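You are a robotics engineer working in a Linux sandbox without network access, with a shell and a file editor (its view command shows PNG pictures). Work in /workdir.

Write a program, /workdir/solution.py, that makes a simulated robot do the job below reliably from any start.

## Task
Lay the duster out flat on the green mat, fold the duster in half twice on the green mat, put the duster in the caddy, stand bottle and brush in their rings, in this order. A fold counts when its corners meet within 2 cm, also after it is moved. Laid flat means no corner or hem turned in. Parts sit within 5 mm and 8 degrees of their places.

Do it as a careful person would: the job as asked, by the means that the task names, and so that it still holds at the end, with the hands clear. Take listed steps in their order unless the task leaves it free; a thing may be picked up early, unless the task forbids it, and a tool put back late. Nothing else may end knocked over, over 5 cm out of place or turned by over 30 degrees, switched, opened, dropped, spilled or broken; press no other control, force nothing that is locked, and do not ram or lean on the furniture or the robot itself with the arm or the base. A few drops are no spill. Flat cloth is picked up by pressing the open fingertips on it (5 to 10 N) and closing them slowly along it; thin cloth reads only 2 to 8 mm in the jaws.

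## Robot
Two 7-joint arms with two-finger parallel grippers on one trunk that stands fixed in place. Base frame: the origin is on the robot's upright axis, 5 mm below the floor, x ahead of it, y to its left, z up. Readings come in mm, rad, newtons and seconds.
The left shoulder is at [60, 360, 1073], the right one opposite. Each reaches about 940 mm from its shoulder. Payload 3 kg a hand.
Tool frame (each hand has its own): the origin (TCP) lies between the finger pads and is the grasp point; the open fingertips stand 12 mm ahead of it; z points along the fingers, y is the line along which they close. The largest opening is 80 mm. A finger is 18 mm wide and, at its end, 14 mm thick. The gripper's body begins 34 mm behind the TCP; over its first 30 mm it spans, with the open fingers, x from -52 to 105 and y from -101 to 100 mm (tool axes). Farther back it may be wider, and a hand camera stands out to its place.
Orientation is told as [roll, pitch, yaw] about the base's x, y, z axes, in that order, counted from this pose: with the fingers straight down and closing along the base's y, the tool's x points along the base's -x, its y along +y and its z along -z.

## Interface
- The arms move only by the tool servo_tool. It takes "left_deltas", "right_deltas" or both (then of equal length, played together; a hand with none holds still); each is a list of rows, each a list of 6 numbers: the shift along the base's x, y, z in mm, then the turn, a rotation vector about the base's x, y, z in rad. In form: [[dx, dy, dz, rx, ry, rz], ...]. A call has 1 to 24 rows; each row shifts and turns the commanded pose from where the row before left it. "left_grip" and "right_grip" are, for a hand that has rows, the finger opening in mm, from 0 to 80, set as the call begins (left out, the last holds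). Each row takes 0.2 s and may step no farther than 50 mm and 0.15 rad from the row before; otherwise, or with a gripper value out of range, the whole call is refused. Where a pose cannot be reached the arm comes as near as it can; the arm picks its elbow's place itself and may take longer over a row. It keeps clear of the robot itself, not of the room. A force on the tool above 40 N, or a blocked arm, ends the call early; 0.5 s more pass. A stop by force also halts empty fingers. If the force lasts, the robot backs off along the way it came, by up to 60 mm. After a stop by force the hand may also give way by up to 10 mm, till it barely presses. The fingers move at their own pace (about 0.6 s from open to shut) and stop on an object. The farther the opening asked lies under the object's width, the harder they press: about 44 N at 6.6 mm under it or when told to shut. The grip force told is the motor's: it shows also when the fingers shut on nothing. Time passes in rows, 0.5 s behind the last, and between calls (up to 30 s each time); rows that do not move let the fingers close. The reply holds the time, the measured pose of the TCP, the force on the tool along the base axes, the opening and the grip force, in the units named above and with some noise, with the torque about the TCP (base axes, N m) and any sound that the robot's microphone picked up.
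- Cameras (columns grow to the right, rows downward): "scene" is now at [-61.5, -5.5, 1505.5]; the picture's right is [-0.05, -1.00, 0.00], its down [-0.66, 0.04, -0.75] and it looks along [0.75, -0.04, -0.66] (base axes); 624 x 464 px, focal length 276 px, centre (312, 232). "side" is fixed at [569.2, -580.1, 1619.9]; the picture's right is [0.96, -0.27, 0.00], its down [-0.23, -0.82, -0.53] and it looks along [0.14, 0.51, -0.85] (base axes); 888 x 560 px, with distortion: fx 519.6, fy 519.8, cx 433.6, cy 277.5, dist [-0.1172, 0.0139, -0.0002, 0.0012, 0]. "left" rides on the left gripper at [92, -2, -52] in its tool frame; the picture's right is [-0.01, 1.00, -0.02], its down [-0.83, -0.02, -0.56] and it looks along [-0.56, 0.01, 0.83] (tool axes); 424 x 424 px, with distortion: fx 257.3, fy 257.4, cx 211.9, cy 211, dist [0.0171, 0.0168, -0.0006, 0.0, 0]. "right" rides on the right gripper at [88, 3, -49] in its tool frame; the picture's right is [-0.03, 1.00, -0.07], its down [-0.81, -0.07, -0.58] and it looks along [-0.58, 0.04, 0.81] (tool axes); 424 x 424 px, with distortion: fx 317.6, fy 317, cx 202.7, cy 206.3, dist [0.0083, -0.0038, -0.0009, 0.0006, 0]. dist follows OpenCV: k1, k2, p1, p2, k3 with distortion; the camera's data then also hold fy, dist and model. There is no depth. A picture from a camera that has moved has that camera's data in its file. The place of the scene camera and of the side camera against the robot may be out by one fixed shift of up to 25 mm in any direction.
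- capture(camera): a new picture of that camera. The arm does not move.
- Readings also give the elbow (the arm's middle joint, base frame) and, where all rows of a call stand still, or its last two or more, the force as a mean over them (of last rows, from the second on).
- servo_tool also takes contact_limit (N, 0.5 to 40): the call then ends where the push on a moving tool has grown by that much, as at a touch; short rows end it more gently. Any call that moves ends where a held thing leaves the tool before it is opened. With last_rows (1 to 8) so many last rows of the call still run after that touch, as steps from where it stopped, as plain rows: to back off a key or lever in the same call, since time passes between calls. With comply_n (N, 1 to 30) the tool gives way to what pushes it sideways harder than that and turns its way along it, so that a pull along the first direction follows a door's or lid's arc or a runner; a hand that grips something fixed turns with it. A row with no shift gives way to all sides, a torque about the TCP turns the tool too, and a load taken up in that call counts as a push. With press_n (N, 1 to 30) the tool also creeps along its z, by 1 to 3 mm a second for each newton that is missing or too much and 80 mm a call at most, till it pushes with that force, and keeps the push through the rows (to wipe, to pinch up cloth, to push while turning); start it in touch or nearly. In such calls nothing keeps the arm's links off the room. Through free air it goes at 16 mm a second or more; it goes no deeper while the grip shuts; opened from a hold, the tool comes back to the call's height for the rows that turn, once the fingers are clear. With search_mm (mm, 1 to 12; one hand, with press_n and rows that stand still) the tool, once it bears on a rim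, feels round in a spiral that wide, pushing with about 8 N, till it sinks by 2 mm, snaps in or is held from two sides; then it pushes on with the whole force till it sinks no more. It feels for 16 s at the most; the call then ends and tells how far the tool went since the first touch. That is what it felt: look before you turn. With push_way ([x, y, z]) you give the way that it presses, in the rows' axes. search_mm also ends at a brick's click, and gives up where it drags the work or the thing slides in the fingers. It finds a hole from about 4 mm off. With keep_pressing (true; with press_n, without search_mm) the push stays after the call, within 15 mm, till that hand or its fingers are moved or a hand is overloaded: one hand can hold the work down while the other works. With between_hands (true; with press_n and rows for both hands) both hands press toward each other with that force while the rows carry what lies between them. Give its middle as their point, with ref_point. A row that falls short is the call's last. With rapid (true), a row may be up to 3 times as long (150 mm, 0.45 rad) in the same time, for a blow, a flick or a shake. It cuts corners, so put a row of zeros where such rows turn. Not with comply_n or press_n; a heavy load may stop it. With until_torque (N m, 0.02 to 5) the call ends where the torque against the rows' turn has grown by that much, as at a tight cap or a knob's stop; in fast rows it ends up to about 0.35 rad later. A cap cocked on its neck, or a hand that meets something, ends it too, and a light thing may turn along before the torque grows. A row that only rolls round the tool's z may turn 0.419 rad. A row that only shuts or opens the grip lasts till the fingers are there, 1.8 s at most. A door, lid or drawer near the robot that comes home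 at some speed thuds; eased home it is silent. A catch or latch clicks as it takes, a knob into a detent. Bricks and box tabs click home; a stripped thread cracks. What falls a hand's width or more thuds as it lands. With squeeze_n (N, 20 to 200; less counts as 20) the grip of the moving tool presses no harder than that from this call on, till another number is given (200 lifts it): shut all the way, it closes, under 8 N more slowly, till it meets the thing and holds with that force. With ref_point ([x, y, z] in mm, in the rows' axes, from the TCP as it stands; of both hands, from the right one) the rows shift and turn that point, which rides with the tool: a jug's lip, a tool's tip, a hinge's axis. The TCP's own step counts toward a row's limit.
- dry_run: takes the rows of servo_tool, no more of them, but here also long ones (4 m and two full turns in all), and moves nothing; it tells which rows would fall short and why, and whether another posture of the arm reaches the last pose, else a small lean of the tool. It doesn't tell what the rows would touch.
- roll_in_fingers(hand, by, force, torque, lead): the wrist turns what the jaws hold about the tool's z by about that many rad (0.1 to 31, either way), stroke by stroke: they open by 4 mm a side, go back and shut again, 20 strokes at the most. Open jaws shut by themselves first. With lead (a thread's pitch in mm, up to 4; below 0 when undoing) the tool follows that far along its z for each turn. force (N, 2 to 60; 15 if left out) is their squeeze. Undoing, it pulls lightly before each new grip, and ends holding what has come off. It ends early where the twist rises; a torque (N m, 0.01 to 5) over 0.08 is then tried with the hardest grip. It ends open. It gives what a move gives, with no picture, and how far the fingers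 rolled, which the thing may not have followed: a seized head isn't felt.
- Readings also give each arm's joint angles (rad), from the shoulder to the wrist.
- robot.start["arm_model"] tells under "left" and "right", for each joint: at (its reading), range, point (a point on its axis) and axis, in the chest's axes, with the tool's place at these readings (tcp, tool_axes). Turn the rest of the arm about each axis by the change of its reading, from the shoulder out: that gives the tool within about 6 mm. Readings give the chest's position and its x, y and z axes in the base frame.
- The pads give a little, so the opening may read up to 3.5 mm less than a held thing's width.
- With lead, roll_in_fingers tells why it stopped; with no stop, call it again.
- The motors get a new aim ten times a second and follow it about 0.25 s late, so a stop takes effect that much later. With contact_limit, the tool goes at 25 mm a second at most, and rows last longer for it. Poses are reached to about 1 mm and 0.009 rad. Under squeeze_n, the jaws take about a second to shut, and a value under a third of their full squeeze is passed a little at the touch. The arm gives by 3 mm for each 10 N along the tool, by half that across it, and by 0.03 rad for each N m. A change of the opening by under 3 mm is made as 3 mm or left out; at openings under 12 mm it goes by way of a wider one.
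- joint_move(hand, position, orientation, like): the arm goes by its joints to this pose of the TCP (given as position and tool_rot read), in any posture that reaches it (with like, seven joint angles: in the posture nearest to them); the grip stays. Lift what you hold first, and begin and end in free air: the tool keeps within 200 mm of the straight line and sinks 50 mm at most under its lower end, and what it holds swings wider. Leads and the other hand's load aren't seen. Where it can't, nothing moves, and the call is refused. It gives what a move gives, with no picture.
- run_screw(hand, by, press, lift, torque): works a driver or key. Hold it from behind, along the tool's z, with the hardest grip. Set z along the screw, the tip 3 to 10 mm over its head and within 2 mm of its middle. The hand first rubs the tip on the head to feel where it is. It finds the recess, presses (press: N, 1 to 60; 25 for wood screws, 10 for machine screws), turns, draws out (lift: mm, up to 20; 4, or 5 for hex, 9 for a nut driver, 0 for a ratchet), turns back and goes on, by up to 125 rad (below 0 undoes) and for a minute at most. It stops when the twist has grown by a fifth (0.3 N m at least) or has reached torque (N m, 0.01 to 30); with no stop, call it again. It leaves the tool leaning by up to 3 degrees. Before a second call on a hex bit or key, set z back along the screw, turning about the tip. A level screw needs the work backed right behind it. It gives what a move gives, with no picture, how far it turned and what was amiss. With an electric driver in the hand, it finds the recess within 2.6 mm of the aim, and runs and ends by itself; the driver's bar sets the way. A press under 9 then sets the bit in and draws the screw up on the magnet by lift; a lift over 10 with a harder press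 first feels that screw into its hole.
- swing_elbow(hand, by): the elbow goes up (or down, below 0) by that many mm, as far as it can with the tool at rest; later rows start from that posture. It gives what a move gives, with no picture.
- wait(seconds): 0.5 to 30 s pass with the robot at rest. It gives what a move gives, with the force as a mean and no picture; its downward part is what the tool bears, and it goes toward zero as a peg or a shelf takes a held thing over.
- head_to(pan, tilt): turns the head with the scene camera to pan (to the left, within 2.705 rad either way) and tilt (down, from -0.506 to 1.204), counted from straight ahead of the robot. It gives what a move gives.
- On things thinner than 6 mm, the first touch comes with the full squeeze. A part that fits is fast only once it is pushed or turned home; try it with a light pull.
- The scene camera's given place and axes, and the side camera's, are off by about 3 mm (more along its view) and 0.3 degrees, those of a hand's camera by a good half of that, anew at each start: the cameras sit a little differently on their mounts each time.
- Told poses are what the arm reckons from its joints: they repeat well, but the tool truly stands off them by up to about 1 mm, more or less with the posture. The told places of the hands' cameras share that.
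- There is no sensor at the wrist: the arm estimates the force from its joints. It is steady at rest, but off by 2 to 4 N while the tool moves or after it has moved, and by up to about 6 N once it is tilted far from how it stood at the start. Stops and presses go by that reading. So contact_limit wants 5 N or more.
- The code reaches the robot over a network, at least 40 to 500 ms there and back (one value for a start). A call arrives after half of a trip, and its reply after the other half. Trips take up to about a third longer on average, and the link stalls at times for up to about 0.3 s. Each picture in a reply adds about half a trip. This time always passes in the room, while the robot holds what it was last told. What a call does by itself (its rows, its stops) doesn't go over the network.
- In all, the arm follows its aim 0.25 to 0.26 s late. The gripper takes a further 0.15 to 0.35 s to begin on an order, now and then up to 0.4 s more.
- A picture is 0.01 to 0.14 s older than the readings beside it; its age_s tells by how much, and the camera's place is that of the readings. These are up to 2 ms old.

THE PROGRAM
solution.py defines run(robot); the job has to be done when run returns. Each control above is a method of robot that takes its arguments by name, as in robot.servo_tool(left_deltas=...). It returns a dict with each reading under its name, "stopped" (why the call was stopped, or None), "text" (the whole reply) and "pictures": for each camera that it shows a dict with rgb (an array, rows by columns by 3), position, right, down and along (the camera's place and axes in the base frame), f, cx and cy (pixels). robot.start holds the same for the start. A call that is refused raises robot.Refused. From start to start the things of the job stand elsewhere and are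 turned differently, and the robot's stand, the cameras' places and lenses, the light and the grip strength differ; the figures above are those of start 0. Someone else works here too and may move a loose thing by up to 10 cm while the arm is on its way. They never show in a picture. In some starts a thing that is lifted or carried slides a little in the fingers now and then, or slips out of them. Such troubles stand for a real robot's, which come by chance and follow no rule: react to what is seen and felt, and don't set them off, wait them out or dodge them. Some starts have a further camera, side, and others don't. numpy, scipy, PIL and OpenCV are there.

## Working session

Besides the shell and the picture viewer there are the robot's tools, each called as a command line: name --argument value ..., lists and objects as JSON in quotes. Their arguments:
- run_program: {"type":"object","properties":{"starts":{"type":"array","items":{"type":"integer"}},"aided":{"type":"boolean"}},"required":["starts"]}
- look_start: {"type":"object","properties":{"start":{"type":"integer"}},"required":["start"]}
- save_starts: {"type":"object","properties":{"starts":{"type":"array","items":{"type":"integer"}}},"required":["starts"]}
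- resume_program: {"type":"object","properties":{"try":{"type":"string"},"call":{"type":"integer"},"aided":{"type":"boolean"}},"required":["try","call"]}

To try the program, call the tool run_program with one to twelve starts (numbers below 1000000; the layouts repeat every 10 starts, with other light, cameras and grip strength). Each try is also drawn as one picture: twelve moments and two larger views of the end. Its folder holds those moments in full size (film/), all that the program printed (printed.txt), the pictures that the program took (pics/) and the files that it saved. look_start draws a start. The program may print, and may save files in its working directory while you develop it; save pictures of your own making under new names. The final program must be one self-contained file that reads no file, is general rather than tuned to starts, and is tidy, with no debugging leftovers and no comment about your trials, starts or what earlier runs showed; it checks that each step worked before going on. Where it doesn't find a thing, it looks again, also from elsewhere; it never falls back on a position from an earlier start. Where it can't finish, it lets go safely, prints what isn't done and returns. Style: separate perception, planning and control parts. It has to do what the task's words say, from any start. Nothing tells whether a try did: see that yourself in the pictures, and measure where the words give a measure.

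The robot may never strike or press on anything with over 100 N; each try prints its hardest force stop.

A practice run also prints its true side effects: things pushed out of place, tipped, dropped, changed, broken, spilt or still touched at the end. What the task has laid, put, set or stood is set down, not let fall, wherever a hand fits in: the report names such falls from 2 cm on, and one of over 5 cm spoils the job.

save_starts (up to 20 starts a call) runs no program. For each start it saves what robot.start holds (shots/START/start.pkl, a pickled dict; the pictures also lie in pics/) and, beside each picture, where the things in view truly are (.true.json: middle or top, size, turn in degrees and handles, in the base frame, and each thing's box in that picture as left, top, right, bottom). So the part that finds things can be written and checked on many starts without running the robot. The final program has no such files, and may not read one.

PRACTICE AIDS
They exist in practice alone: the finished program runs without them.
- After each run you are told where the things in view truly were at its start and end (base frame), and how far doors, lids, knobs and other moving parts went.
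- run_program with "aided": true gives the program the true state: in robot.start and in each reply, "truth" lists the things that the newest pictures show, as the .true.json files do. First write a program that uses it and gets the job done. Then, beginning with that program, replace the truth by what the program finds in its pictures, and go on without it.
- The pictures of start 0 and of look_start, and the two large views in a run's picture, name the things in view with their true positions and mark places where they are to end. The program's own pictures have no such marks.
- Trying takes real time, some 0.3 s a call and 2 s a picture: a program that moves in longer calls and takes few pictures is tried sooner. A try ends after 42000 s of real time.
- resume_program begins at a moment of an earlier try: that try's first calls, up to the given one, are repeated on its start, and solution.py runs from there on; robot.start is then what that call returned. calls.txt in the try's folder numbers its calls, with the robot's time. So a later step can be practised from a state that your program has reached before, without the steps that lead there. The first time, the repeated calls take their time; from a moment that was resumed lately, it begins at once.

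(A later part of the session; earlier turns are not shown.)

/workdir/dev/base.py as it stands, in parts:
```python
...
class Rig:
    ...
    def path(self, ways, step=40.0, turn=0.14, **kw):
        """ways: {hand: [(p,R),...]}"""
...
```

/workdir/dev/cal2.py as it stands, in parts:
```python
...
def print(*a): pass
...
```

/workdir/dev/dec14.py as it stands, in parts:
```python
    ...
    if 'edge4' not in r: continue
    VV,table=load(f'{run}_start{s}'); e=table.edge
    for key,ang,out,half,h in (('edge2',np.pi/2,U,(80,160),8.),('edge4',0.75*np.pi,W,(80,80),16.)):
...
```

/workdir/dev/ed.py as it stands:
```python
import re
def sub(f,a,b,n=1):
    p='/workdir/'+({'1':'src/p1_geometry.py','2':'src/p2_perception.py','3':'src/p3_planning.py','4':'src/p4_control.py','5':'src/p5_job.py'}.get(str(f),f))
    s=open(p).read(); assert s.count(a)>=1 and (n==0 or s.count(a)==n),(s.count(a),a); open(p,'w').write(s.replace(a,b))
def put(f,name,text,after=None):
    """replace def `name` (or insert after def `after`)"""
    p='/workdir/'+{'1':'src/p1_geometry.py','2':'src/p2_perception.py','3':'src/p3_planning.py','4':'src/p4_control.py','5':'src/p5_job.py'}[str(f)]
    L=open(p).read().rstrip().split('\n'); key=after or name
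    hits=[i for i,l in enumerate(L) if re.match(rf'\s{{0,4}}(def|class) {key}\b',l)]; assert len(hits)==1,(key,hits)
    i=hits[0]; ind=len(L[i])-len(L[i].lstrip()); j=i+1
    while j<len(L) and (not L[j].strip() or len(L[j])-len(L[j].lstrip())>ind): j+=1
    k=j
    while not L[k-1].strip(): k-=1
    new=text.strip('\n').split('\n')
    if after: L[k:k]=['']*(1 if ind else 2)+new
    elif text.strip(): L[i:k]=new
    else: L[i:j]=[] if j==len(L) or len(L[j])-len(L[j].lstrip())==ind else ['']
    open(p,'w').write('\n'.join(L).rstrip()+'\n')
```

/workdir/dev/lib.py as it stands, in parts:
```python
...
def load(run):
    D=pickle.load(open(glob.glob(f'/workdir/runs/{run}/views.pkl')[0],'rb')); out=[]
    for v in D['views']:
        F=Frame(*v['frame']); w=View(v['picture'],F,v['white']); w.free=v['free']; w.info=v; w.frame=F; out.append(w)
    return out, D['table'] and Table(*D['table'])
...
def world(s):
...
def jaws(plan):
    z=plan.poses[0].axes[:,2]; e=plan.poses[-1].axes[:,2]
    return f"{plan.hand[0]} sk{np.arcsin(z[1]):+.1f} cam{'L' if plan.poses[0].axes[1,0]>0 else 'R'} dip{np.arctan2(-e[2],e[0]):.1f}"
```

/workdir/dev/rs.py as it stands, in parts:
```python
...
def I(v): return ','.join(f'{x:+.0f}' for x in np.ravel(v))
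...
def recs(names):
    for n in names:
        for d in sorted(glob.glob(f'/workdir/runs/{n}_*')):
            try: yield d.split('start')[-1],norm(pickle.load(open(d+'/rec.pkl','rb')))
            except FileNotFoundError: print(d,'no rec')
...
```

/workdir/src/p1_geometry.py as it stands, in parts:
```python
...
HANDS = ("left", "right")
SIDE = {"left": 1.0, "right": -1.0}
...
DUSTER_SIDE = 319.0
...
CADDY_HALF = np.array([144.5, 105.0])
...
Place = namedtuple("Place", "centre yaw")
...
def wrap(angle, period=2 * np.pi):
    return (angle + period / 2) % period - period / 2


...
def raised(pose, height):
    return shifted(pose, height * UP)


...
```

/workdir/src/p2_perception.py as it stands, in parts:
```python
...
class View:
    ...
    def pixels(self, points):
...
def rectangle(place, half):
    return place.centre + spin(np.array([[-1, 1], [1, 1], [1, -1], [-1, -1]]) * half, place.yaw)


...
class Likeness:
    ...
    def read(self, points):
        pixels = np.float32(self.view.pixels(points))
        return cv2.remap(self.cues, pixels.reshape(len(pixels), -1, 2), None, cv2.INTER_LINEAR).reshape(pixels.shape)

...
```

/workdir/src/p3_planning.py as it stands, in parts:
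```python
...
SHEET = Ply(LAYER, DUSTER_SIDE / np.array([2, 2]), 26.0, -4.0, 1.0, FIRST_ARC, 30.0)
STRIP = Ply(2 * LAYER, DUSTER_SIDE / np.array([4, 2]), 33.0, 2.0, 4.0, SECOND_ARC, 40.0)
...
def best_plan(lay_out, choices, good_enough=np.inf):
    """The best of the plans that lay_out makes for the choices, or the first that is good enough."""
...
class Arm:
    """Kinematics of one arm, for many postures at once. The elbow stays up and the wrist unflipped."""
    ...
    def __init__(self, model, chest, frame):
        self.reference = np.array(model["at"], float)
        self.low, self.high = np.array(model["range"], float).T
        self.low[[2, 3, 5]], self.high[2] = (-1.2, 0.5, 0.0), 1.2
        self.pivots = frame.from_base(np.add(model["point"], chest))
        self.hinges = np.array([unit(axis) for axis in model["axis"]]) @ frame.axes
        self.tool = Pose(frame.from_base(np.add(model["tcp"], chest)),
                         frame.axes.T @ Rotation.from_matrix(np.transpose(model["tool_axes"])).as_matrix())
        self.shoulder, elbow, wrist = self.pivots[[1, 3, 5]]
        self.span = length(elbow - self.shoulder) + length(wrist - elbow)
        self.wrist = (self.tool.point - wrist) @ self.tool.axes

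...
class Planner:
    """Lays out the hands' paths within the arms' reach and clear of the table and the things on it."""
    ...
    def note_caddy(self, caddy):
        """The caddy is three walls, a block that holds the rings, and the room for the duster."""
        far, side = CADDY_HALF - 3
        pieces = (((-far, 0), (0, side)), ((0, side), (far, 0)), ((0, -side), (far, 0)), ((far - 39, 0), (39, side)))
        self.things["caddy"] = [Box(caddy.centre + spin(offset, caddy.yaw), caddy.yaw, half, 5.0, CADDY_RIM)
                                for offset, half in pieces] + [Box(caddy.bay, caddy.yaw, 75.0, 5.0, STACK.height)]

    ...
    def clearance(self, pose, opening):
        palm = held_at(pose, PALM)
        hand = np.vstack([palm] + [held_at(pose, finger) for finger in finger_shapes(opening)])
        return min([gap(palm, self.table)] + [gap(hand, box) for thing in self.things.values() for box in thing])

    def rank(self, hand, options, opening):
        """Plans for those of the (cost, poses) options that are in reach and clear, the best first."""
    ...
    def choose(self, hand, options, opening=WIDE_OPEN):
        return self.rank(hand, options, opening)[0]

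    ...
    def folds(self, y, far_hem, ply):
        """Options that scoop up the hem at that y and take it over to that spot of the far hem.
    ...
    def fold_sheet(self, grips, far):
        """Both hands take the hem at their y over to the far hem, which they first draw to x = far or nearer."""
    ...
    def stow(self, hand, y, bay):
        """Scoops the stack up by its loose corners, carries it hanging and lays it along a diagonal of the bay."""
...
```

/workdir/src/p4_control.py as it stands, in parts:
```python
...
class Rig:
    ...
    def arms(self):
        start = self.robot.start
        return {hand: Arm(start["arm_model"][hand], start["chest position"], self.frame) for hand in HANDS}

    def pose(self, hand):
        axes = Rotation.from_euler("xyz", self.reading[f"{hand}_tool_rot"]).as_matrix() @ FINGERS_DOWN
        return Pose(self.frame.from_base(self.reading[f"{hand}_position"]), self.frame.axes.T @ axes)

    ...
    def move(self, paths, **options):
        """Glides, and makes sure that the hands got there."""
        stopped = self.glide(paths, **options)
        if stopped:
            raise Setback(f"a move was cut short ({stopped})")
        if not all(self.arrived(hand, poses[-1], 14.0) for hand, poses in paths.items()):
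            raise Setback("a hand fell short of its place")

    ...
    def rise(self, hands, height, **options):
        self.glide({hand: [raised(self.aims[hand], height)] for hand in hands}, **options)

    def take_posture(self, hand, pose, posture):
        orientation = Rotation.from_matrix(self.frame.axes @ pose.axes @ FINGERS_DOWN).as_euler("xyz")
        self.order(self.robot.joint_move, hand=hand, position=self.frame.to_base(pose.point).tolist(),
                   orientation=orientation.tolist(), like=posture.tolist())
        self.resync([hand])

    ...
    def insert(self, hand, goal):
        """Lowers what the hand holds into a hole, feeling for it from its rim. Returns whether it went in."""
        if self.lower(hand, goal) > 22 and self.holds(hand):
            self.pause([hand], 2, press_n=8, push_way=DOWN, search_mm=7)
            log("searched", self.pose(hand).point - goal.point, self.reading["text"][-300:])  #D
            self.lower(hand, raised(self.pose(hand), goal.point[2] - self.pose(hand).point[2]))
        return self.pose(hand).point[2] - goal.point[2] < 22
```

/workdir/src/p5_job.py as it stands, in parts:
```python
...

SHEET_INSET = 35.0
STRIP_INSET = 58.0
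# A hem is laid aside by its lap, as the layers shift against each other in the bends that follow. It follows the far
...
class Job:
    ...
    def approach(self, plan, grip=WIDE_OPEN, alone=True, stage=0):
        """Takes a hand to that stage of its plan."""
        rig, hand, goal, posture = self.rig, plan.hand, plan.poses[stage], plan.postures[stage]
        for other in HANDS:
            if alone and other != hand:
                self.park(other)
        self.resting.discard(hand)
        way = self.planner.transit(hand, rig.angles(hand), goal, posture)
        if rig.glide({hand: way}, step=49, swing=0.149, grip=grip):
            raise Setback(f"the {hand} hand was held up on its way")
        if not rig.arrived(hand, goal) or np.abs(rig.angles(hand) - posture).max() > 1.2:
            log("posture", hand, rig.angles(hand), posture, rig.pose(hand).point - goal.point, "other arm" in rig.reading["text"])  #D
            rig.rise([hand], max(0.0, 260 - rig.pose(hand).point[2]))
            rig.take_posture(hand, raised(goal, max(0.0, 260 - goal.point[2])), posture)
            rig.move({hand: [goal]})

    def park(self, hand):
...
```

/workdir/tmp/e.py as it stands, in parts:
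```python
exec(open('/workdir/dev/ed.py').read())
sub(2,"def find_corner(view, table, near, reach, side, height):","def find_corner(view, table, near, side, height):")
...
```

```bash
cd /workdir && cat dev/t9.py; grep "posture" runs/04*/log.txt | cut -c1-170 | tail -23; cat > dev/t10.py <<'E'
exec(open('/workdir/dev/lib.py').read())
P,C,parts,F=world(3)
V,T=load('055_start203'); F=V[-1].frame; print(T, F.origin, F.yaw)
S=pickle.load(open('/workdir/shots/3/start.pkl','rb'))
print(np.array(S['arm_model']['left']['range']).T)
P2=Planner({h:Arm(S['arm_model'][h],S['chest position'],F) for h in HANDS},T.edge); P2.note_caddy(C); P=P2
lane=-48
grips={h:lane+SIDE[h]*(DUSTER_SIDE/2-SHEET_INSET) for h in HANDS}
pair=P.fold_sheet(grips,DUSTER_SIDE/2+8-T.mat_half[0])
for p in pair.plans:
    print(jaws(p),p.score,P.arms[p.hand].shoulder); print(np.c_[[q.point for q in p.poses],p.postures])
for x in (-10,-20,-35,-50):
    try:
        for p in P.rank('left',P.folds(grips['left'],np.array([x,grips['left']]),SHEET),30)[:6]: print(x,jaws(p),round(p.score,2),p.poses[-1].point[2],p.postures[:,5].min().round(2))
    except Setback: print(x,'none')
E
python dev/t10.py
```

```text
exec(open('/workdir/dev/lib.py').read())
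for s in range(10):
    P,C,parts,F=world(s); lane=min(DUSTER_SIDE/2+16-210,rectangle(C,CADDY_HALF)[:,1].min()-DUSTER_SIDE/2-25)
    plan=best_plan(lambda h:P.stow(h,lane,Place(C.bay,wrap(C.yaw,np.pi/2))),HANDS); print(s,jaws(plan),round(plan.score,2),[round(P.clearance(p,40)) for p in plan.poses[-3:]],end=' | ')
runs/042_start85/log.txt:[ 736/577.7] posture left [-0.2  1.4  1.6  0.6  2.1 -0.6 -2.3] [ 0.5  0.5 -0.1  1.4 -0.5  1.2 -1.7] [111.  -51.6 -73.4] False
runs/042_start86/log.txt:[  11/ 16.7] posture right [ 0.4  0.9  0.1  0.5 -0.4  2.  -0.9] [-0.3  0.7  0.2  0.9  0.7  1.9  1. ] [-42.1 195.2   3.8] False
runs/043_start43/log.txt:    margins, postures = self.arms[hand].trace([poses for _, poses in options]) if options else ([], [])
runs/043_start43/log.txt:    angles, spare = self.solve(goal, angles, 9 if postures else 20)
runs/043_start44/log.txt:    margins, postures = self.arms[hand].trace([poses for _, poses in options]) if options else ([], [])
runs/043_start44/log.txt:    angles, spare = self.solve(goal, angles, 9 if postures else 20)
runs/043_start48/log.txt:[ 388/434.4] posture left [ 2.1  1.  -2.4  2.6  0.6  1.4 -0.6] [-0.4 -0.7  0.2  2.6  0.2  1.2 -0.1] [ 1.2 -0.7 -0.9] False
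runs/043_start52/log.txt:[ 184/200.5] posture left [ 0.8  0.8  0.2  1.1 -1.   1.3 -1.4] [ 1.1  0.8 -0.3  1.2 -0.7  1.2 -1.4] [7.3 6.9 6.7] True
runs/044_start93/log.txt:[ 715/567.1] posture left [ 0.7  0.9  0.4  1.  -1.1  1.5 -1.4] [ 1.2  0.9 -0.3  1.1 -0.7  1.3 -1.4] [16.9 17.3 14. ] True
runs/044_start93/log.txt:[ 751/613.8] posture left [ 0.8  1.   0.4  0.8 -0.9  1.1 -1.4] [ 1.2  1.  -0.4  0.9 -0.3  0.9 -1.5] [ 9.9 11.4  1.5] True
runs/044_start95/log.txt:[1125/950.6] posture left [ 1.5  1.3 -1.3  2.3 -0.6 -0.6 -1. ] [ 0.7  0.4 -0.4  2.1 -2.3  0.4 -0.1] [-0.7 -1.5 -1. ] False
runs/044_start95/log.txt:[1156/995.1] posture left [ 1.5  1.3 -1.3  2.3 -0.6 -0.6 -1. ] [ 0.7  0.4 -0.4  2.1 -2.3  0.4 -0.1] [-2.2 -0.9  0.1] False
runs/044_start95/log.txt:[1185/1038.3] posture left [ 1.5  1.3 -1.3  2.3 -0.6 -0.6 -1. ] [ 0.7  0.4 -0.4  2.1 -2.3  0.4 -0.1] [1.2 1.  0.4] False
runs/044_start95/log.txt:[1214/1081.6] posture left [ 1.5  1.3 -1.3  2.3 -0.6 -0.6 -1. ] [ 0.7  0.4 -0.4  2.2 -2.3  0.4 -0.1] [ 1.1  0.  -1.1] False
runs/044_start95/log.txt:[1242/1124.8] posture left [ 1.5  1.3 -1.3  2.3 -0.6 -0.6 -1. ] [ 0.7  0.4 -0.4  2.1 -2.3  0.4 -0.1] [-0.1  0.8  1.1] False
runs/044_start95/log.txt:[1270/1167.8] posture left [ 1.5  1.3 -1.3  2.3 -0.6 -0.6 -1. ] [ 0.7  0.4 -0.4  2.1 -2.3  0.4 -0.1] [-0.7 -0.4 -0.5] False
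runs/044_start95/log.txt:[1302/1212.7] posture left [ 1.5  1.3 -1.3  2.3 -0.6 -0.6 -1.1] [ 0.7  0.4 -0.4  2.1 -2.3  0.4 -0.1] [ 0.1  0.1 -0.1] False
runs/044_start95/log.txt:[1332/1256.9] posture left [ 1.5  1.3 -1.3  2.3 -0.6 -0.6 -1. ] [ 0.7  0.4 -0.4  2.1 -2.3  0.4 -0.1] [-0.5  0.6  0.5] False
runs/044_start95/log.txt:[1362/1300.3] posture left [ 1.5  1.3 -1.3  2.3 -0.6 -0.6 -1. ] [ 0.7  0.4 -0.4  2.1 -2.3  0.4 -0.1] [-1.  -0.7 -1.4] False
runs/044_start95/log.txt:[1392/1343.7] posture left [ 1.5  1.3 -1.3  2.3 -0.6 -0.6 -1. ] [ 0.7  0.4 -0.4  2.1 -2.3  0.4 -0.1] [ 0.2 -0.1  0.7] False
runs/044_start95/log.txt:[1422/1386.8] posture left [ 1.5  1.3 -1.3  2.3 -0.6 -0.6 -1. ] [ 0.7  0.4 -0.4  2.1 -2.3  0.4 -0.1] [-0.7 -0.2 -1.8] False
runs/044_start99/log.txt:[1530/1476.8] posture right [ 2.1  1.  -2.4  2.6  0.6  1.4 -0.5] [-0.4 -0.7  0.2  2.6  0.2  1.2 -0.1] [-0.4 -0.1 -0.2] False
runs/044_start99/log.txt:[1546/1498.5] posture left [ 0.8  1.   0.4  0.9 -0.8  1.2 -1.3] [ 1.2  0.9 -0.3  1.1 -0.4  1.  -1.6] [ 7.8 12.5  3.1] True
Table(edge=-210.09799965359076, mat_half=array([180.5, 212.5])) [ 663.93 -399.29  747.1 ] -0.14889001285333237
[[-2.86 -1.73 -2.86  0.1  -2.86 -0.58 -3.65]
 [ 2.86  1.73  2.86  3.04  2.86  3.12  2.08]]
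r sk+0.2 camL dip1.9 2.323263941817556 [-602.96  -50.81  326.  ]
[[-264.7  -172.5   110.     -0.51   -0.06   -0.12    2.89    2.14    0.66   -1.06]
 [-259.7  -172.5    -4.     -0.59    0.42   -0.09    2.73    2.34    0.9    -1.37]
 [-199.7  -172.5    -4.     -0.55    0.47   -0.03    2.58    2.39    0.81   -1.3 ]
 [-199.7  -172.5    38.     -0.56    0.32   -0.01    2.64    2.34    0.73   -1.22]
 [-330.   -172.5    52.     -0.67    0.08   -0.07    2.94    2.14    0.68   -1.19]
 [-296.   -172.5    98.     -0.52   -0.08    0.03    2.89    1.72    0.35   -0.48]
 [-233.   -172.5   132.     -0.51   -0.09    0.06    2.8     0.9     0.36    0.41]
 [-160.   -172.5   114.     -0.46    0.13    0.05    2.58    0.74    0.36    0.6 ]
 [ -80.   -172.5    58.     -0.42    0.45    0.02    2.22    0.38    0.53    0.98]
 [ -60.   -172.5    28.     -0.34    0.68   -0.07    1.86    0.19    0.98    1.22]]
l sk-0.2 camL dip1.3 1.0165252313974529 [-709.76  661.22  326.  ]
[[-264.7    76.5   110.      1.12    0.72   -0.02    1.7    -1.59    0.5     0.69]
 [-259.7    76.5    -4.      1.13    0.98   -0.04    1.53   -1.74    0.49    0.89]
 [-199.7    76.5    -4.      1.02    1.07   -0.01    1.36   -1.7     0.45    0.74]
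 [-199.7    76.5    38.      1.      0.97    0.02    1.44   -1.67    0.46    0.68]
 [-330.     76.5    52.      1.1     0.76    0.08    1.77   -1.58    0.5     0.76]
 [-296.     76.5    98.      0.89    0.71    0.23    1.75   -1.07    0.42    0.2 ]
 [-233.     76.5   132.      0.72    0.77    0.38    1.58   -0.61    0.56   -0.32]
 [-160.     76.5   114.      0.74    0.94    0.32    1.31   -0.5     0.63   -0.5 ]
 [ -98.9    76.5    76.      0.77    1.2     0.26    0.92   -0.39    0.72   -0.66]
 [ -78.9    76.5    46.      0.84    1.42    0.19    0.57   -0.27    0.83   -0.76]]
-10 none
-20 none
-35 none
-50 l sk-0.2 camL dip1.3 1.51 37.0 0.42
-50 l sk-0.2 camL dip1.3 1.47 46.0 0.42
```

```bash
cd /workdir && grep "caddy\|table" runs/055_start203/log.txt | cut -c1-200; cat > dev/t10.py <<'E'
exec(open('/workdir/dev/lib.py').read())
for s in range(10):
  P,C,parts,F=world(s); lane0=min(DUSTER_SIDE/2+16-212,rectangle(C,CADDY_HALF)[:,1].min()-DUSTER_SIDE/2-25)
  for dl in ((-15,-8,0,8,15) if s==3 else (0,)):
    lane=lane0+dl
    grips={h:lane+SIDE[h]*(DUSTER_SIDE/2-SHEET_INSET) for h in HANDS}
    pair=P.fold_sheet(grips,DUSTER_SIDE/2+8-180)
    y=lane+22; f2=P.choose('right',P.folds(y,np.array([-13,y+11]),STRIP),40)
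    st=best_plan(lambda h:P.stow(h,lane,Place(C.bay,wrap(C.yaw,np.pi/2))),HANDS)
    print(s,round(lane),' | '.join(f"{jaws(p)} x{p.poses[-3].point[0]:.0f} q6 {p.postures[:,5].min():.2f} q3 {np.abs(p.postures[:,2]).max():.1f}" for p in (*pair.plans,f2,st)))
E
python dev/t10.py
```

```text
[  17/ 22.6] table [-210.94178066840962, -209.2542186387719] [180.5 212.5]
[  24/ 31.2] caddy [ 11.2 288.5] 0.39
0 -36 r sk+0.4 camL dip1.9 x-134 q6 0.40 q3 0.1 | l sk+0.0 camL dip1.5 x-134 q6 0.50 q3 0.3 | r sk-0.2 camR dip1.9 x-134 q6 0.31 q3 0.1 | l sk+0.0 camL dip1.4 x-95 q6 0.59 q3 0.2
1 -36 r sk-0.2 camR dip1.9 x-134 q6 0.22 q3 0.2 | l sk+0.0 camL dip1.9 x-134 q6 0.37 q3 0.2 | r sk-0.2 camR dip1.7 x-134 q6 0.40 q3 0.5 | l sk+0.0 camL dip1.5 x10 q6 0.61 q3 0.2
2 -36 r sk-0.2 camR dip1.9 x-134 q6 0.26 q3 0.1 | l sk+0.0 camL dip1.5 x-134 q6 0.36 q3 0.3 | r sk-0.2 camR dip1.9 x-134 q6 0.42 q3 0.3 | l sk+0.0 camL dip1.4 x-91 q6 0.55 q3 0.2Traceback (most recent call last):
  File "/workdir/dev/t10.py", line 7, in <module>
    pair=P.fold_sheet(grips,DUSTER_SIDE/2+8-180)
  File "<string>", line 1049, in fold_sheet
  File "<string>", line 742, in best_plan
Setback: no hand has a clear way
```

```bash
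cd /workdir && cat > dev/t10.py <<'E'
exec(open('/workdir/dev/lib.py').read())
for s in (3,13):
  P,C,parts,F=world(s); lane0=min(DUSTER_SIDE/2+16-212,rectangle(C,CADDY_HALF)[:,1].min()-DUSTER_SIDE/2-25); print(s,lane0,C.centre,C.yaw,P.arms['left'].shoulder,F.origin)
  for lane in (-66,-58,-50,-47,-42,-36):
    grips={h:lane+SIDE[h]*(DUSTER_SIDE/2-SHEET_INSET) for h in HANDS}
    try: pair=P.fold_sheet(grips,DUSTER_SIDE/2+8-180)
    except Setback: print(lane,'none'); continue
    print(s,round(lane),round(pair.score,2),' | '.join(f"{jaws(p)} x{p.poses[-3].point[0]+122:.0f} z{p.poses[-1].point[2]:.0f} q6 {p.postures[:,5].min():.2f} q3 {np.abs(p.postures[:,2]).max():.1f} q4 {p.postures[:,3].min():.2f} room {min(P.clearance(q,30) for q in p.poses):.0f}" for p in (*pair.plans,)))
E
python dev/t10.py; for f in runs/0*_start*3/log.txt; do echo $f $(grep -m1 "caddy" $f | cut -c14-60); done | tail -14
```

```text
3 -47.790170907502755 [  9.99 288.19] 0.3839724354387525 [-705.76  668.18  326.1 ] [ 666. -400.  747.]
-66 none
3 -58 -0.1 r sk+0.2 camL dip1.9 x-52 z28 q6 0.37 q3 0.1 q4 1.89 room 16 | l sk-0.2 camL dip1.3 x-52 z46 q6 0.44 q3 0.4 q4 0.63 room 11
3 -50 0.1 r sk+0.2 camL dip1.9 x-52 z28 q6 0.36 q3 0.1 q4 1.90 room 16 | l sk-0.2 camL dip1.3 x-52 z37 q6 0.43 q3 0.4 q4 0.68 room 9
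3 -47 0.16 r sk+0.2 camL dip1.9 x-52 z28 q6 0.36 q3 0.1 q4 1.90 room 16 | l sk-0.2 camL dip1.3 x-52 z37 q6 0.42 q3 0.4 q4 0.73 room 9
3 -42 0.52 r sk+0.2 camL dip1.9 x-38 z28 q6 0.35 q3 0.1 q4 1.85 room 16 | l sk-0.2 camL dip1.3 x-38 z46 q6 0.42 q3 0.4 q4 0.64 room 11
3 -36 0.66 r sk+0.2 camL dip1.9 x-38 z28 q6 0.34 q3 0.1 q4 1.85 room 16 | l sk-0.2 camL dip1.3 x-38 z37 q6 0.41 q3 0.4 q4 0.65 room 9
13 -47.790170907502755 [  9.99 288.19] 0.3839724354387525 [-705.85  668.07  326.  ] [ 666. -400.  747.]
-66 none
13 -58 -0.1 r sk+0.2 camL dip1.9 x-52 z28 q6 0.37 q3 0.1 q4 1.89 room 16 | l sk-0.2 camL dip1.3 x-52 z46 q6 0.44 q3 0.4 q4 0.63 room 11
13 -50 0.1 r sk+0.2 camL dip1.9 x-52 z28 q6 0.36 q3 0.1 q4 1.90 room 16 | l sk-0.2 camL dip1.3 x-52 z37 q6 0.43 q3 0.4 q4 0.68 room 9
13 -47 0.16 r sk+0.2 camL dip1.9 x-52 z28 q6 0.36 q3 0.1 q4 1.90 room 16 | l sk-0.2 camL dip1.3 x-52 z37 q6 0.42 q3 0.4 q4 0.73 room 9
13 -42 0.52 r sk+0.2 camL dip1.9 x-38 z28 q6 0.35 q3 0.1 q4 1.85 room 16 | l sk-0.2 camL dip1.3 x-38 z46 q6 0.42 q3 0.4 q4 0.64 room 11
13 -36 0.66 r sk+0.2 camL dip1.9 x-38 z28 q6 0.34 q3 0.1 q4 1.85 room 16 | l sk-0.2 camL dip1.3 x-38 z37 q6 0.41 q3 0.4 q4 0.65 room 9
runs/035_start53/log.txt caddy [ 6. 285.3] 0.39
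runs/036_start63/log.txt caddy [ 10.9 289.2] 0.39
runs/037_start63/log.txt caddy [ 12.6 289.5] 0.38
runs/042_start83/log.txt caddy [ 10.4 287.8] 0.39
runs/043_start43/log.txt caddy [ 7. 281.7] 0.4
runs/044_start93/log.txt caddy [ 9.4 291.2] 0.39
runs/046_start103/log.txt caddy [ 9.9 289.7] 0.39
runs/047_start113/log.txt caddy [ 8.8 285.6] 0.39
runs/049_start123/log.txt caddy [ 9.4 285. ] 0.39
runs/050_start133/log.txt caddy [ 12. 290.3] 0.39
runs/051_start143/log.txt caddy [ 5.4 289.3] 0.39
runs/052_start153/log.txt caddy [ 5.8 287.5] 0.39
runs/053_start163/log.txt caddy [ 7.9 286.8] 0.38
runs/055_start203/log.txt caddy [ 11.2 288.5] 0.39
```

```bash
cd /workdir && python - <<'E'
exec(open('/workdir/dev/ed.py').read())
sub(3,"self.low[[2, 3, 5]], self.high[2] = (-1.2, 0.5, 0.0), 1.2","self.low[[2, 3, 5]], self.high[2] = (-1.0, 0.5, 0.0), 1.0")
sub(5,"""            rig.rise([hand], max(0.0, 260 - rig.pose(hand).point[2]))
            rig.take_posture(hand, raised(goal, max(0.0, 260 - goal.point[2])), posture)
            rig.move({hand: [goal]})
""","""            aloft = raised(goal, max(0.0, FREE_HEIGHT - goal.point[2]))
            rig.rise([hand], max(0.0, FREE_HEIGHT - rig.pose(hand).point[2]))
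            with suppress(Setback):
                rig.take_posture(hand, aloft, posture)
            rig.move({hand: [aloft, goal]})
""")
sub(5,"SHEET_INSET = 35.0\n","FREE_HEIGHT = 260.0\nSHEET_INSET = 35.0\n")
E
ls runs/054_start209/pics | tail -30; tail -3 runs/054_start209/calls.txt; cat > dev/z.py <<'E'
import sys; sys.path.insert(0,'/workdir/dev')
from rs import *
for s,r in recs(sys.argv[1:]):
    print(s,*[f"{k} {I(r[k]['C'][[1,0,3,2],2])}" for k in ('flat','fold1','edge2','fold2','edge4','bay') if k in r])
E
python dev/z.py 053
```

```text
221_left.json
221_left.png
224_left.json
224_left.png
226_left.json
226_left.png
230_scene.json
230_scene.png
232_left.json
232_left.png
234_left.json
234_left.png
236_left.json
236_left.png
239_left.json
239_left.png
243_left.json
243_left.png
245_left.json
245_left.png
256_scene.json
256_scene.png
258_left.json
258_left.png
260_left.json
260_left.png
262_left.json
262_left.png
265_left.json
265_left.png
226 545.9 s servo_tool
227 547.4 s servo_tool
228 552.2 s servo_tool
160 flat +4,+4,+5,+6 fold1 +4,+10,+18,+6 edge2 +4,+10,+12,-5 fold2 +4,+9,+15,+20 edge4 -5,+1,+9,+16 bay +8,+13,+21,+25
161 flat +3,+3,+6,+7 fold1 +3,+19,+15,+6 edge2 +3,+19,+14,-4 fold2 +3,+10,+17,+22 edge4 -6,+5,+12,+17 bay +7,+14,+22,+27
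162 flat +3,+3,+5,+6 fold1 +3,+15,+14,+5 edge2 +3,+15,+11,+1 fold2 +3,+8,+12,+18 edge4 -6,+5,+8,+14 bay +7,+13,+18,+23
163 flat +3,+3,+5,+5 fold1 +3,+9,+15,+4 edge2 +3,+9,+11,-9 fold2 +2,+5,+4,+10 edge4 +1,+4,-4,+8 bay +6,+7,+8,+16
164 flat +2,+2,+3,+4 fold1 +2,+18,+15,+5 edge2 +2,+18,+8,-7 fold2 +2,+8,+15,+17 edge4 -9,+5,+12,+15 bay +6,+12,+19,+22
165 flat +2,+2,+4,+5 fold1 +2,+8,+15,+6 edge2 +2,+8,+9,-20 fold2 +2,+8,+15,+20 edge4 -7,+2,+10,+16 bay +6,+12,+21,+25
166 flat +3,+3,+5,+7 fold1 +3,+24,+16,+7 edge2 +3,+24,+10,-18 fold2 +3,+12,+18,+21 edge4 -4,+9,+15,+18 bay +7,+16,+23,+25
167 flat +2,+2,+5,+4 fold1 +2,+9,+14,+5 edge2 +2,+9,+10,+0 fold2 +2,+8,+15,+19 edge4 +0,+6,+13,+17 bay +6,+12,+20,+25
168 flat +3,+3,+5,+7 fold1 +3,+23,+15,+5 edge2 +3,+22,+10,-18 fold2 +3,+11,+18,+22 edge4 -4,+7,+14,+19 bay +7,+17,+23,+27
169 flat +3,+3,+5,+3 fold1 +3,+9,+11,+4 edge2 +3,+9,+9,-6 fold2 +3,+8,+15,+21 edge4 -8,-2,+7,+16 bay +7,+13,+21,+27
```

View /workdir/runs/054_start209/film.png

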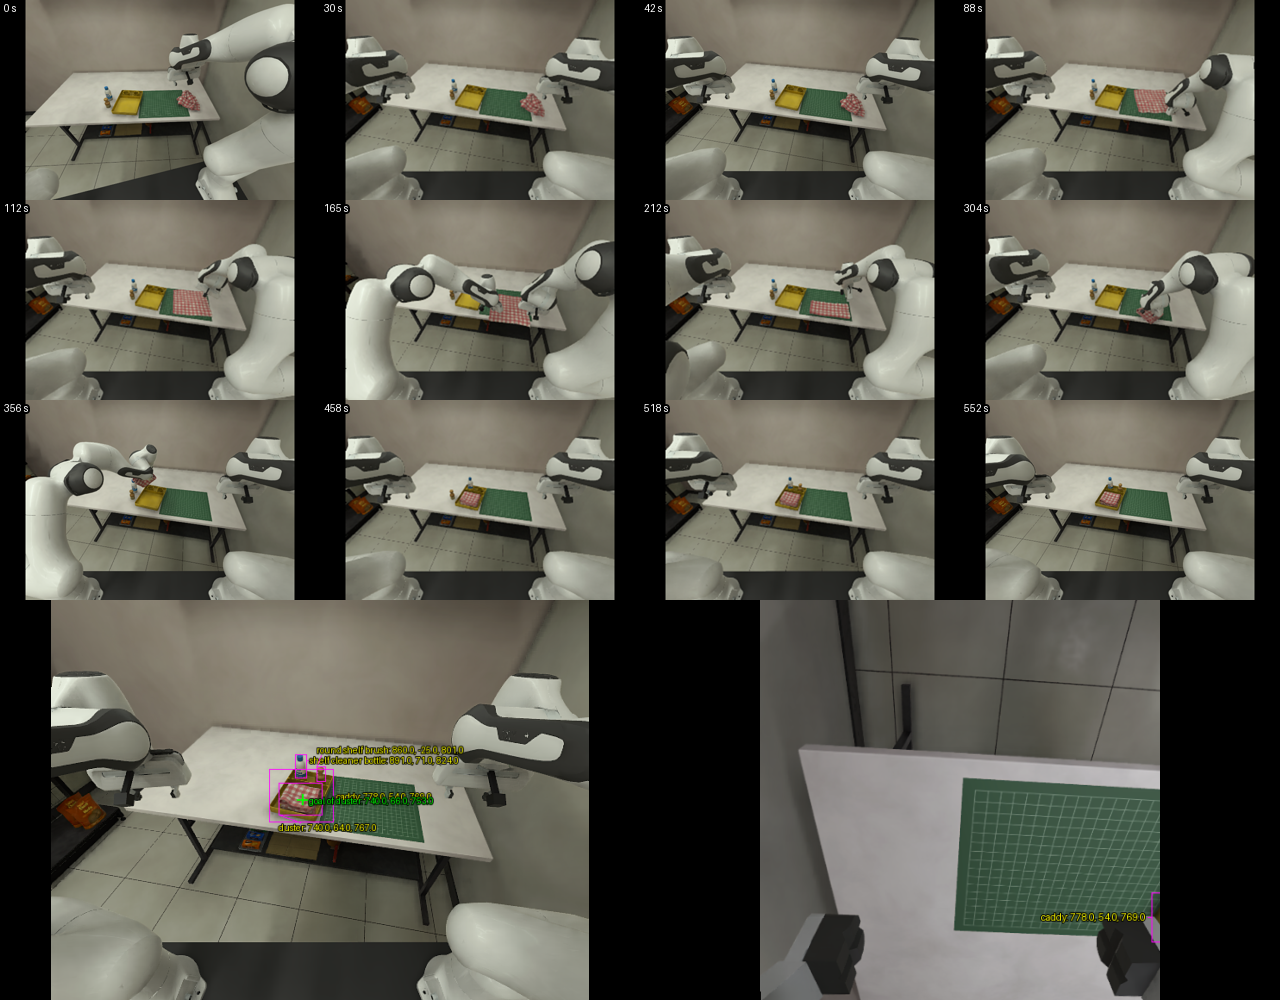

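```bash
cd /workdir && cat > dev/reg2.py <<'E'
import sys; sys.path.insert(0,'/workdir/dev')
from rs import *
from itertools import combinations
def loc(q,h,n):
    p,A=q['pose'][h]; d=(q['C'][n]-p); nn=A[:,1]*np.sign(A[0,1]); w=np.cross([0,1,0],nn); return np.array([-d@w, abs(d[1])])
D=[]
for s,r in recs(sys.argv[1:]):
    if 'fold2' not in r or s=='145': continue
    G,S0,M,E,F=(r[x] for x in ('edge2','scoop2','miss2','release2','fold2')); p,A=E['pose']['right']; n=A[:,1]*np.sign(A[0,1]); dip=np.arctan2(np.hypot(*n[:2]),n[2])
    pm=M['pose']['right'][0]; ps=S0['pose']['right'][0]; early=21*(1.9-dip)
    d=dict(x2=F['C'][2,0]-F['C'][1,0],y2=F['C'][2,1]-F['C'][1,1],dip=dip*10,held2=loc(S0,'right',2)[0],held3=loc(S0,'right',3)[0],
      over2=G['edge']-G['C'][2,0],len1=S0['C'][1,0]-ps[0],len0=S0['C'][0,0]-ps[0],c1look=M['C'][1,0]-pm[0],c0look=M['C'][0,0]-pm[0],c1rel=E['C'][1,0]-p[0]-early,c0rel=E['C'][0,0]-p[0]-early,adv=p[0]+early-pm[0],seenx=M['seen']['left'][0]-pm[0],
      c2rel=E['C'][2,0]-p[0],c2z=E['C'][2,2]-p[2],w=S0['w']['right']*10,
      y1look=M['C'][1,1]-pm[1],y1rel=E['C'][1,1]-p[1],y2held=S0['C'][2,1]-ps[1],y2rel=E['C'][2,1]-p[1],ylat=p[1]-pm[1],seeny=M['seen']['left'][1]-pm[1],y1sc=S0['C'][1,1]-ps[1],ydrift=pm[1]-ps[1],y01=G['C'][0,1]-G['C'][1,1],y32=G['C'][3,1]-G['C'][2,1])
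    D.append(d)
K=[k for k in D[0] if k not in('x2','y2')]; X={k:np.array([d[k] for d in D]) for k in D[0]}; print(len(D),{k:round(X[k].std(),1) for k in X})
def fit(t,ks):
    A=np.c_[np.transpose([X[k] for k in ks]),np.ones(len(D))]; b=np.linalg.lstsq(A,X[t],rcond=None)[0]; H=np.diag(A@np.linalg.pinv(A)); return np.sqrt(np.mean(((X[t]-A@b)/(1-H))**2)),' '.join(f'{k}{c:+.2f}' for k,c in zip(ks,b))
for t in ('x2','y2'):
    for n in (1,2,3,4):
        for e,s in sorted(fit(t,ks) for ks in combinations(K,n))[:3]: print(t,round(e,1),s)
E
python dev/reg2.py 050 051 052 053
```

```text
Traceback (most recent call last):
  File "/workdir/dev/reg2.py", line 12, in <module>
    over2=G['edge']-G['C'][2,0],len1=S0['C'][1,0]-ps[0],len0=S0['C'][0,0]-ps[0],c1look=M['C'][1,0]-pm[0],c0look=M['C'][0,0]-pm[0],c1rel=E['C'][1,0]-p[0]-early,c0rel=E['C'][0,0]-p[0]-early,adv=p[0]+early-pm[0],seenx=M['seen']['left'][0]-pm[0],
                                                                                                                                                                                                                       ~^^^^^^^^
KeyError: 'seen'
```

```bash
cd /workdir && sed -i "s/,seenx=M\['seen'\]\['left'\]\[0\]-pm\[0\]//; s/,seeny=M\['seen'\]\['left'\]\[1\]-pm\[1\]//" dev/reg2.py && python dev/reg2.py 050 051 052 053; for r in 050_start130 051_start140 052_start150 053_start160; do grep -h "^SECOND_ARC\|^STRIP_LAP\|^STRIP = \|^SHEET_LAP" runs/$r/solution.py; done
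```

```text
39 {'x2': 7.9, 'y2': 6.8, 'dip': 1.2, 'held2': 5.3, 'held3': 4.7, 'over2': 4.5, 'len1': 5.1, 'len0': 5.0, 'c1look': 31.2, 'c0look': 31.0, 'c1rel': 6.6, 'c0rel': 5.4, 'adv': 33.7, 'c2rel': 10.9, 'c2z': 7.5, 'w': 4.5, 'y1look': 6.3, 'y1rel': 4.9, 'y2held': 4.5, 'y2rel': 5.1, 'ylat': 6.0, 'y1sc': 6.8, 'ydrift': 1.3, 'y01': 5.5, 'y32': 4.7}
x2 6.1 c1rel-0.83
x2 7.3 c2z+0.51
x2 7.6 held2+0.61
x2 4.5 c1rel-0.84 c2z+0.52
x2 4.5 held2+0.76 c1rel-0.91
x2 4.7 over2+0.85 c1rel-0.94
x2 4.0 c1rel-0.77 c2z+0.67 ylat-0.41
x2 4.1 c1rel-0.89 c2rel+0.22 c2z+0.67
x2 4.3 over2+0.47 c1rel-0.89 c2z+0.34
x2 3.6 c1rel-0.83 c2rel+0.20 c2z+0.79 ylat-0.37
x2 3.6 over2+0.53 c1rel-0.83 c2z+0.48 ylat-0.44
x2 3.7 held2+0.49 c1rel-0.82 c2z+0.42 ylat-0.43
y2 5.0 y1rel-0.97
y2 6.1 ylat+0.62
y2 6.2 y2rel+0.68
y2 3.3 y1rel-1.03 y2rel+0.75
y2 4.0 y1rel-1.21 y32-0.75
y2 4.3 y1rel-0.96 y2held+0.65
y2 2.6 y1look+0.33 y1rel-1.19 y2rel+0.73
y2 2.6 y1rel-0.88 y2rel+0.73 ylat+0.33
y2 2.9 y1rel-1.18 y2rel+0.69 y1sc+0.25
y2 2.5 y1look+0.34 y1rel-1.19 y2held+0.20 y2rel+0.61
y2 2.5 y1look+0.39 y1rel-1.18 y2rel+0.76 ydrift+0.50
y2 2.5 adv+0.02 y1look+0.36 y1rel-1.14 y2rel+0.74
SECOND_ARC = ((-286, 55, 0.85), (-250, 100, 1.2), (-190, 130, 1.5), (-121, 122, 1.6), (-68, 80, 1.7), (-15, 42, 1.9))
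STRIP = Ply(2 * LAYER, 35.0, 2.0, (SCOOP_REACH, 38.0, SCOOP_DIP), 4.0, SECOND_ARC, 40.0)
SECOND_ARC = ((-286, 55, 0.85), (-250, 100, 1.2), (-190, 130, 1.5), (-121, 122, 1.6), (-68, 80, 1.7), (-15, 42, 1.9))
STRIP = Ply(2 * LAYER, 35.0, 2.0, (SCOOP_REACH, 38.0, SCOOP_DIP), 4.0, SECOND_ARC, 40.0)
SHEET_LAP = 7.5  # The upper layer is laid this far aside, as it will take the shorter way round the second fold.
SECOND_ARC = ((-286, 55, 0.85), (-250, 100, 1.2), (-190, 130, 1.5), (-121, 122, 1.6), (-44, 75, 1.7), (-22, 42, 1.9))
STRIP = Ply(2 * LAYER, 35.0, 2.0, 4.0, SECOND_ARC, 40.0)
SHEET_LAP = 7.5  # The upper layer is laid this far aside, as it will take the shorter way round the second fold.
SECOND_ARC = ((-286, 55, 0.85), (-250, 100, 1.2), (-190, 130, 1.5), (-121, 122, 1.6), (-69, 80, 1.7), (-16, 42, 1.9))
STRIP = Ply(2 * LAYER, DUSTER_SIDE / np.array([4, 2]), 33.0, 2.0, 4.0, SECOND_ARC, 40.0)
SHEET_LAP, SHEET_GAINS = np.array([0.0, -6.0]), np.array([1.55, 0.75])
STRIP_LAP, STRIP_GAINS = np.array([0.0, -1.0]), np.array([1.1, 0.4])
```

```bash
cd /workdir && cat > dev/reg3.py <<'E'
import sys; sys.path.insert(0,'/workdir/dev')
from rs import *
for run in sys.argv[1:]:
  T=[]
  for s,r in recs([run]):
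    if 'fold2' not in r or s=='145': continue
    G,S0,M,E,F=(r[x] for x in ('edge2','scoop2','miss2','release2','fold2')); p=E['pose']['right'][0]; pm=M['pose']['right'][0]
    T.append([*(p-pm)[:2],*M['misses'][0],*np.diff([q['C'][1,0] for q in (G,S0,M,E,F)]),*np.diff([q['C'][1,1] for q in (G,S0,M,E,F)])])
    if run in('053','052'): print(s,'move',I(T[-1][:2]),'miss',I(T[-1][2:4]),'dx',I(T[-1][4:8]),'dy',I(T[-1][8:]))
  print(run,'mean',np.mean(T,0)); print('    sd',np.std(T,0))
E
python dev/reg3.py 050 051 052 053; cat dev/hv2.py
```

```text
050 mean [175.8  -1.2   2.   -3.2   0.  -89.6   6.6   0.1   0.   12.    0.4  -0. ]
    sd [10.1  5.8  6.6  5.6  0.   1.7  5.5  0.3  0.   4.2  0.4  0. ]
051 mean [174.7  -3.5   1.6  -3.3   0.1 -89.5   5.1   0.1   0.   12.4  -0.1   0.1]
    sd [9.9 7.1 8.3 7.6 0.3 4.1 5.  0.3 0.  3.5 1.  0.3]
150 move +105,-11 miss +5,-10 dx +0,-82,+1,+0 dy +0,-0,+1,+0
151 move +113,-17 miss +17,-18 dx +1,-89,+2,+0 dy -0,+13,+1,+0
152 move +94,+0 miss -6,+1 dx +0,-93,+1,+0 dy +0,+8,+0,+0
153 move +108,-5 miss +8,-4 dx +0,-89,+1,+0 dy +0,+12,+0,+0
154 move +95,-11 miss -6,-11 dx +0,-93,+2,-0 dy +0,+10,+1,+2
155 move +107,-0 miss +8,-1 dx +0,-85,+2,+0 dy +0,+7,+1,+0
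156 move +107,-11 miss +8,-10 dx +0,-93,+1,+0 dy +0,+7,+0,+0
157 move +88,+8 miss -12,+8 dx +0,-93,+3,-1 dy +0,+12,-0,+0
158 move +94,-4 miss -2,-4 dx +0,-87,+1,+0 dy +0,+5,+1,+0
159 move +102,+1 miss +2,-0 dx +0,-79,+2,+0 dy +0,+15,+1,+0
052 mean [101.2  -5.    2.4  -5.    0.1 -88.3   1.6  -0.1  -0.    8.9   0.6   0.2]
    sd [7.7 7.  8.  7.1 0.3 4.7 0.6 0.3 0.1 4.3 0.5 0.6]
160 move +180,-5 miss +5,-10 dx +1,-91,+7,-1 dy -0,+12,+0,+0
161 move +157,-8 miss -8,-17 dx +0,-91,+13,+0 dy +0,+10,-1,+1
162 move +170,-5 miss -4,-10 dx +0,-88,+3,+0 dy +0,+4,+1,+0
163 move +184,-5 miss +10,-12 dx +0,-86,+6,+0 dy +0,+8,+1,+0
164 move +173,-3 miss -2,-5 dx +0,-89,+6,+0 dy +0,+3,+1,+0
165 move +182,-1 miss +8,-0 dx +0,-87,+13,+0 dy +0,+12,-0,+1
166 move +173,-2 miss -0,-4 dx +0,-88,+21,+0 dy +0,+5,-2,+0
167 move +175,-6 miss +5,-14 dx +0,-86,+15,+0 dy +0,+12,-0,+0
168 move +158,-3 miss -10,-6 dx +0,-91,+10,+0 dy +0,+10,+1,+0
169 move +183,-5 miss +9,-11 dx +0,-82,+13,-0 dy +0,+6,+1,+1
053 mean [173.7  -4.3   1.2  -8.8   0.1 -87.9  10.7  -0.1  -0.    8.    0.1   0.3]
    sd [9.2 1.9 6.7 4.7 0.3 2.7 5.1 0.3 0.  3.3 1.1 0.4]
exec(open('/workdir/dev/lib.py').read())
ims=[]
for run in sys.argv[1:]:
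    V,T=load(run); R=pickle.load(open(f'/workdir/runs/{run}/rec.pkl','rb')); col=[]
    for key,k in (('miss1',2),('fold1',1)):
        r=R[key]; v=V[r['view']-k]; im=np.ascontiguousarray(np.uint8((v.picture['rgb']/v.white*190).clip(0,255))[...,::-1])
        for k in range(4): cv2.circle(im,tuple(int(x) for x in v.pixels(r['C'][k])),3,(255,0,0),1)
        col.append(im[100:380] if key=='miss1' else im[50:300])
    ims.append(np.vstack(col))
cv2.imwrite('/workdir/tmp/hv.png',np.hstack(ims))
```

```bash
cd /workdir && cat > dev/hv4.py <<'E'
exec(open('/workdir/dev/lib.py').read())
sys.path.insert(0,'/workdir/dev'); import rs
ims=[]
for run in sys.argv[1:]:
  for s,R in rs.recs([run]):
    if 'miss2' not in R: continue
    V,T=load(f'{run}_start{s}'); r=R['miss2']; v=V[r['view']-1]; C=r['C']; K=3
    im=np.ascontiguousarray(np.uint8((v.picture['rgb']/v.white*190).clip(0,255))[...,::-1]); im=cv2.resize(im,None,fx=K,fy=K,interpolation=cv2.INTER_CUBIC)
    px=lambda p:tuple(int((x+.5)*K) for x in v.pixels(p))
    for k,c in enumerate(((255,0,0),(0,255,255),(255,0,255),(0,0,0))): cv2.circle(im,px(C[k]),3,c,1)
    u,w=px(C[1]); im=np.pad(im,((200,200),(200,200),(0,0)))[w+80:w+320,u+80:u+320].copy(); cv2.putText(im,s,(3,14),0,0.5,(255,255,255)); ims.append(im)
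    print(s,'eye',rs.I(v.eye-C[1]),'c0-c1',rs.I(C[0]-C[1]),'seen-c1',rs.I(r['seen']['left']-C[1,:2]) if 'seen' in r else '')
cv2.imwrite('/workdir/tmp/hv.png',np.vstack([np.hstack(ims[i:i+5]) for i in range(0,len(ims),5)]))
E
python dev/hv4.py 053 052
```

```text
160 eye +7,+239,+286 c0-c1 +6,+3,+6 seen-c1 +10,-4
161 eye +9,+214,+244 c0-c1 +8,+2,+17 seen-c1 +1,-1
162 eye +7,+197,+230 c0-c1 +3,-8,+12 seen-c1 +3,+2
163 eye +7,+238,+278 c0-c1 +11,-0,+6 seen-c1 +16,+1
164 eye +5,+226,+273 c0-c1 +6,-2,+17 seen-c1 +4,-0
165 eye -0,+208,+255 c0-c1 +7,-3,+6 seen-c1 +8,+1
166 eye +7,+193,+230 c0-c1 +4,-5,+21 seen-c1 +5,+2
167 eye +3,+260,+298 c0-c1 +8,+10,+8 seen-c1 +8,+6
168 eye +14,+210,+254 c0-c1 +4,+2,+19 seen-c1 +2,-0
169 eye +2,+218,+256 c0-c1 +10,+3,+6 seen-c1 +11,+0
150 eye -4,+235,+278 c0-c1 +5,-4,+13 seen-c1 +1,+1
151 eye -5,+228,+260 c0-c1 +9,+12,+10 seen-c1 +11,-1
152 eye +9,+177,+218 c0-c1 +8,-0,+20 seen-c1 +3,-1
153 eye +10,+234,+287 c0-c1 +16,+2,+7 seen-c1 +17,-2
154 eye +6,+241,+285 c0-c1 +0,-4,+24 seen-c1 +2,-2
155 eye +2,+197,+246 c0-c1 +10,-6,+7 seen-c1 +10,-2
156 eye +3,+232,+274 c0-c1 +4,+1,+8 seen-c1 +10,-2
157 eye +17,+230,+293 c0-c1 +8,-2,+15 seen-c1 +5,+1
158 eye +4,+191,+230 c0-c1 +6,-1,+20 seen-c1 +3,+1
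159 eye +4,+215,+259 c0-c1 +3,+6,+9 seen-c1 +4,+4
```

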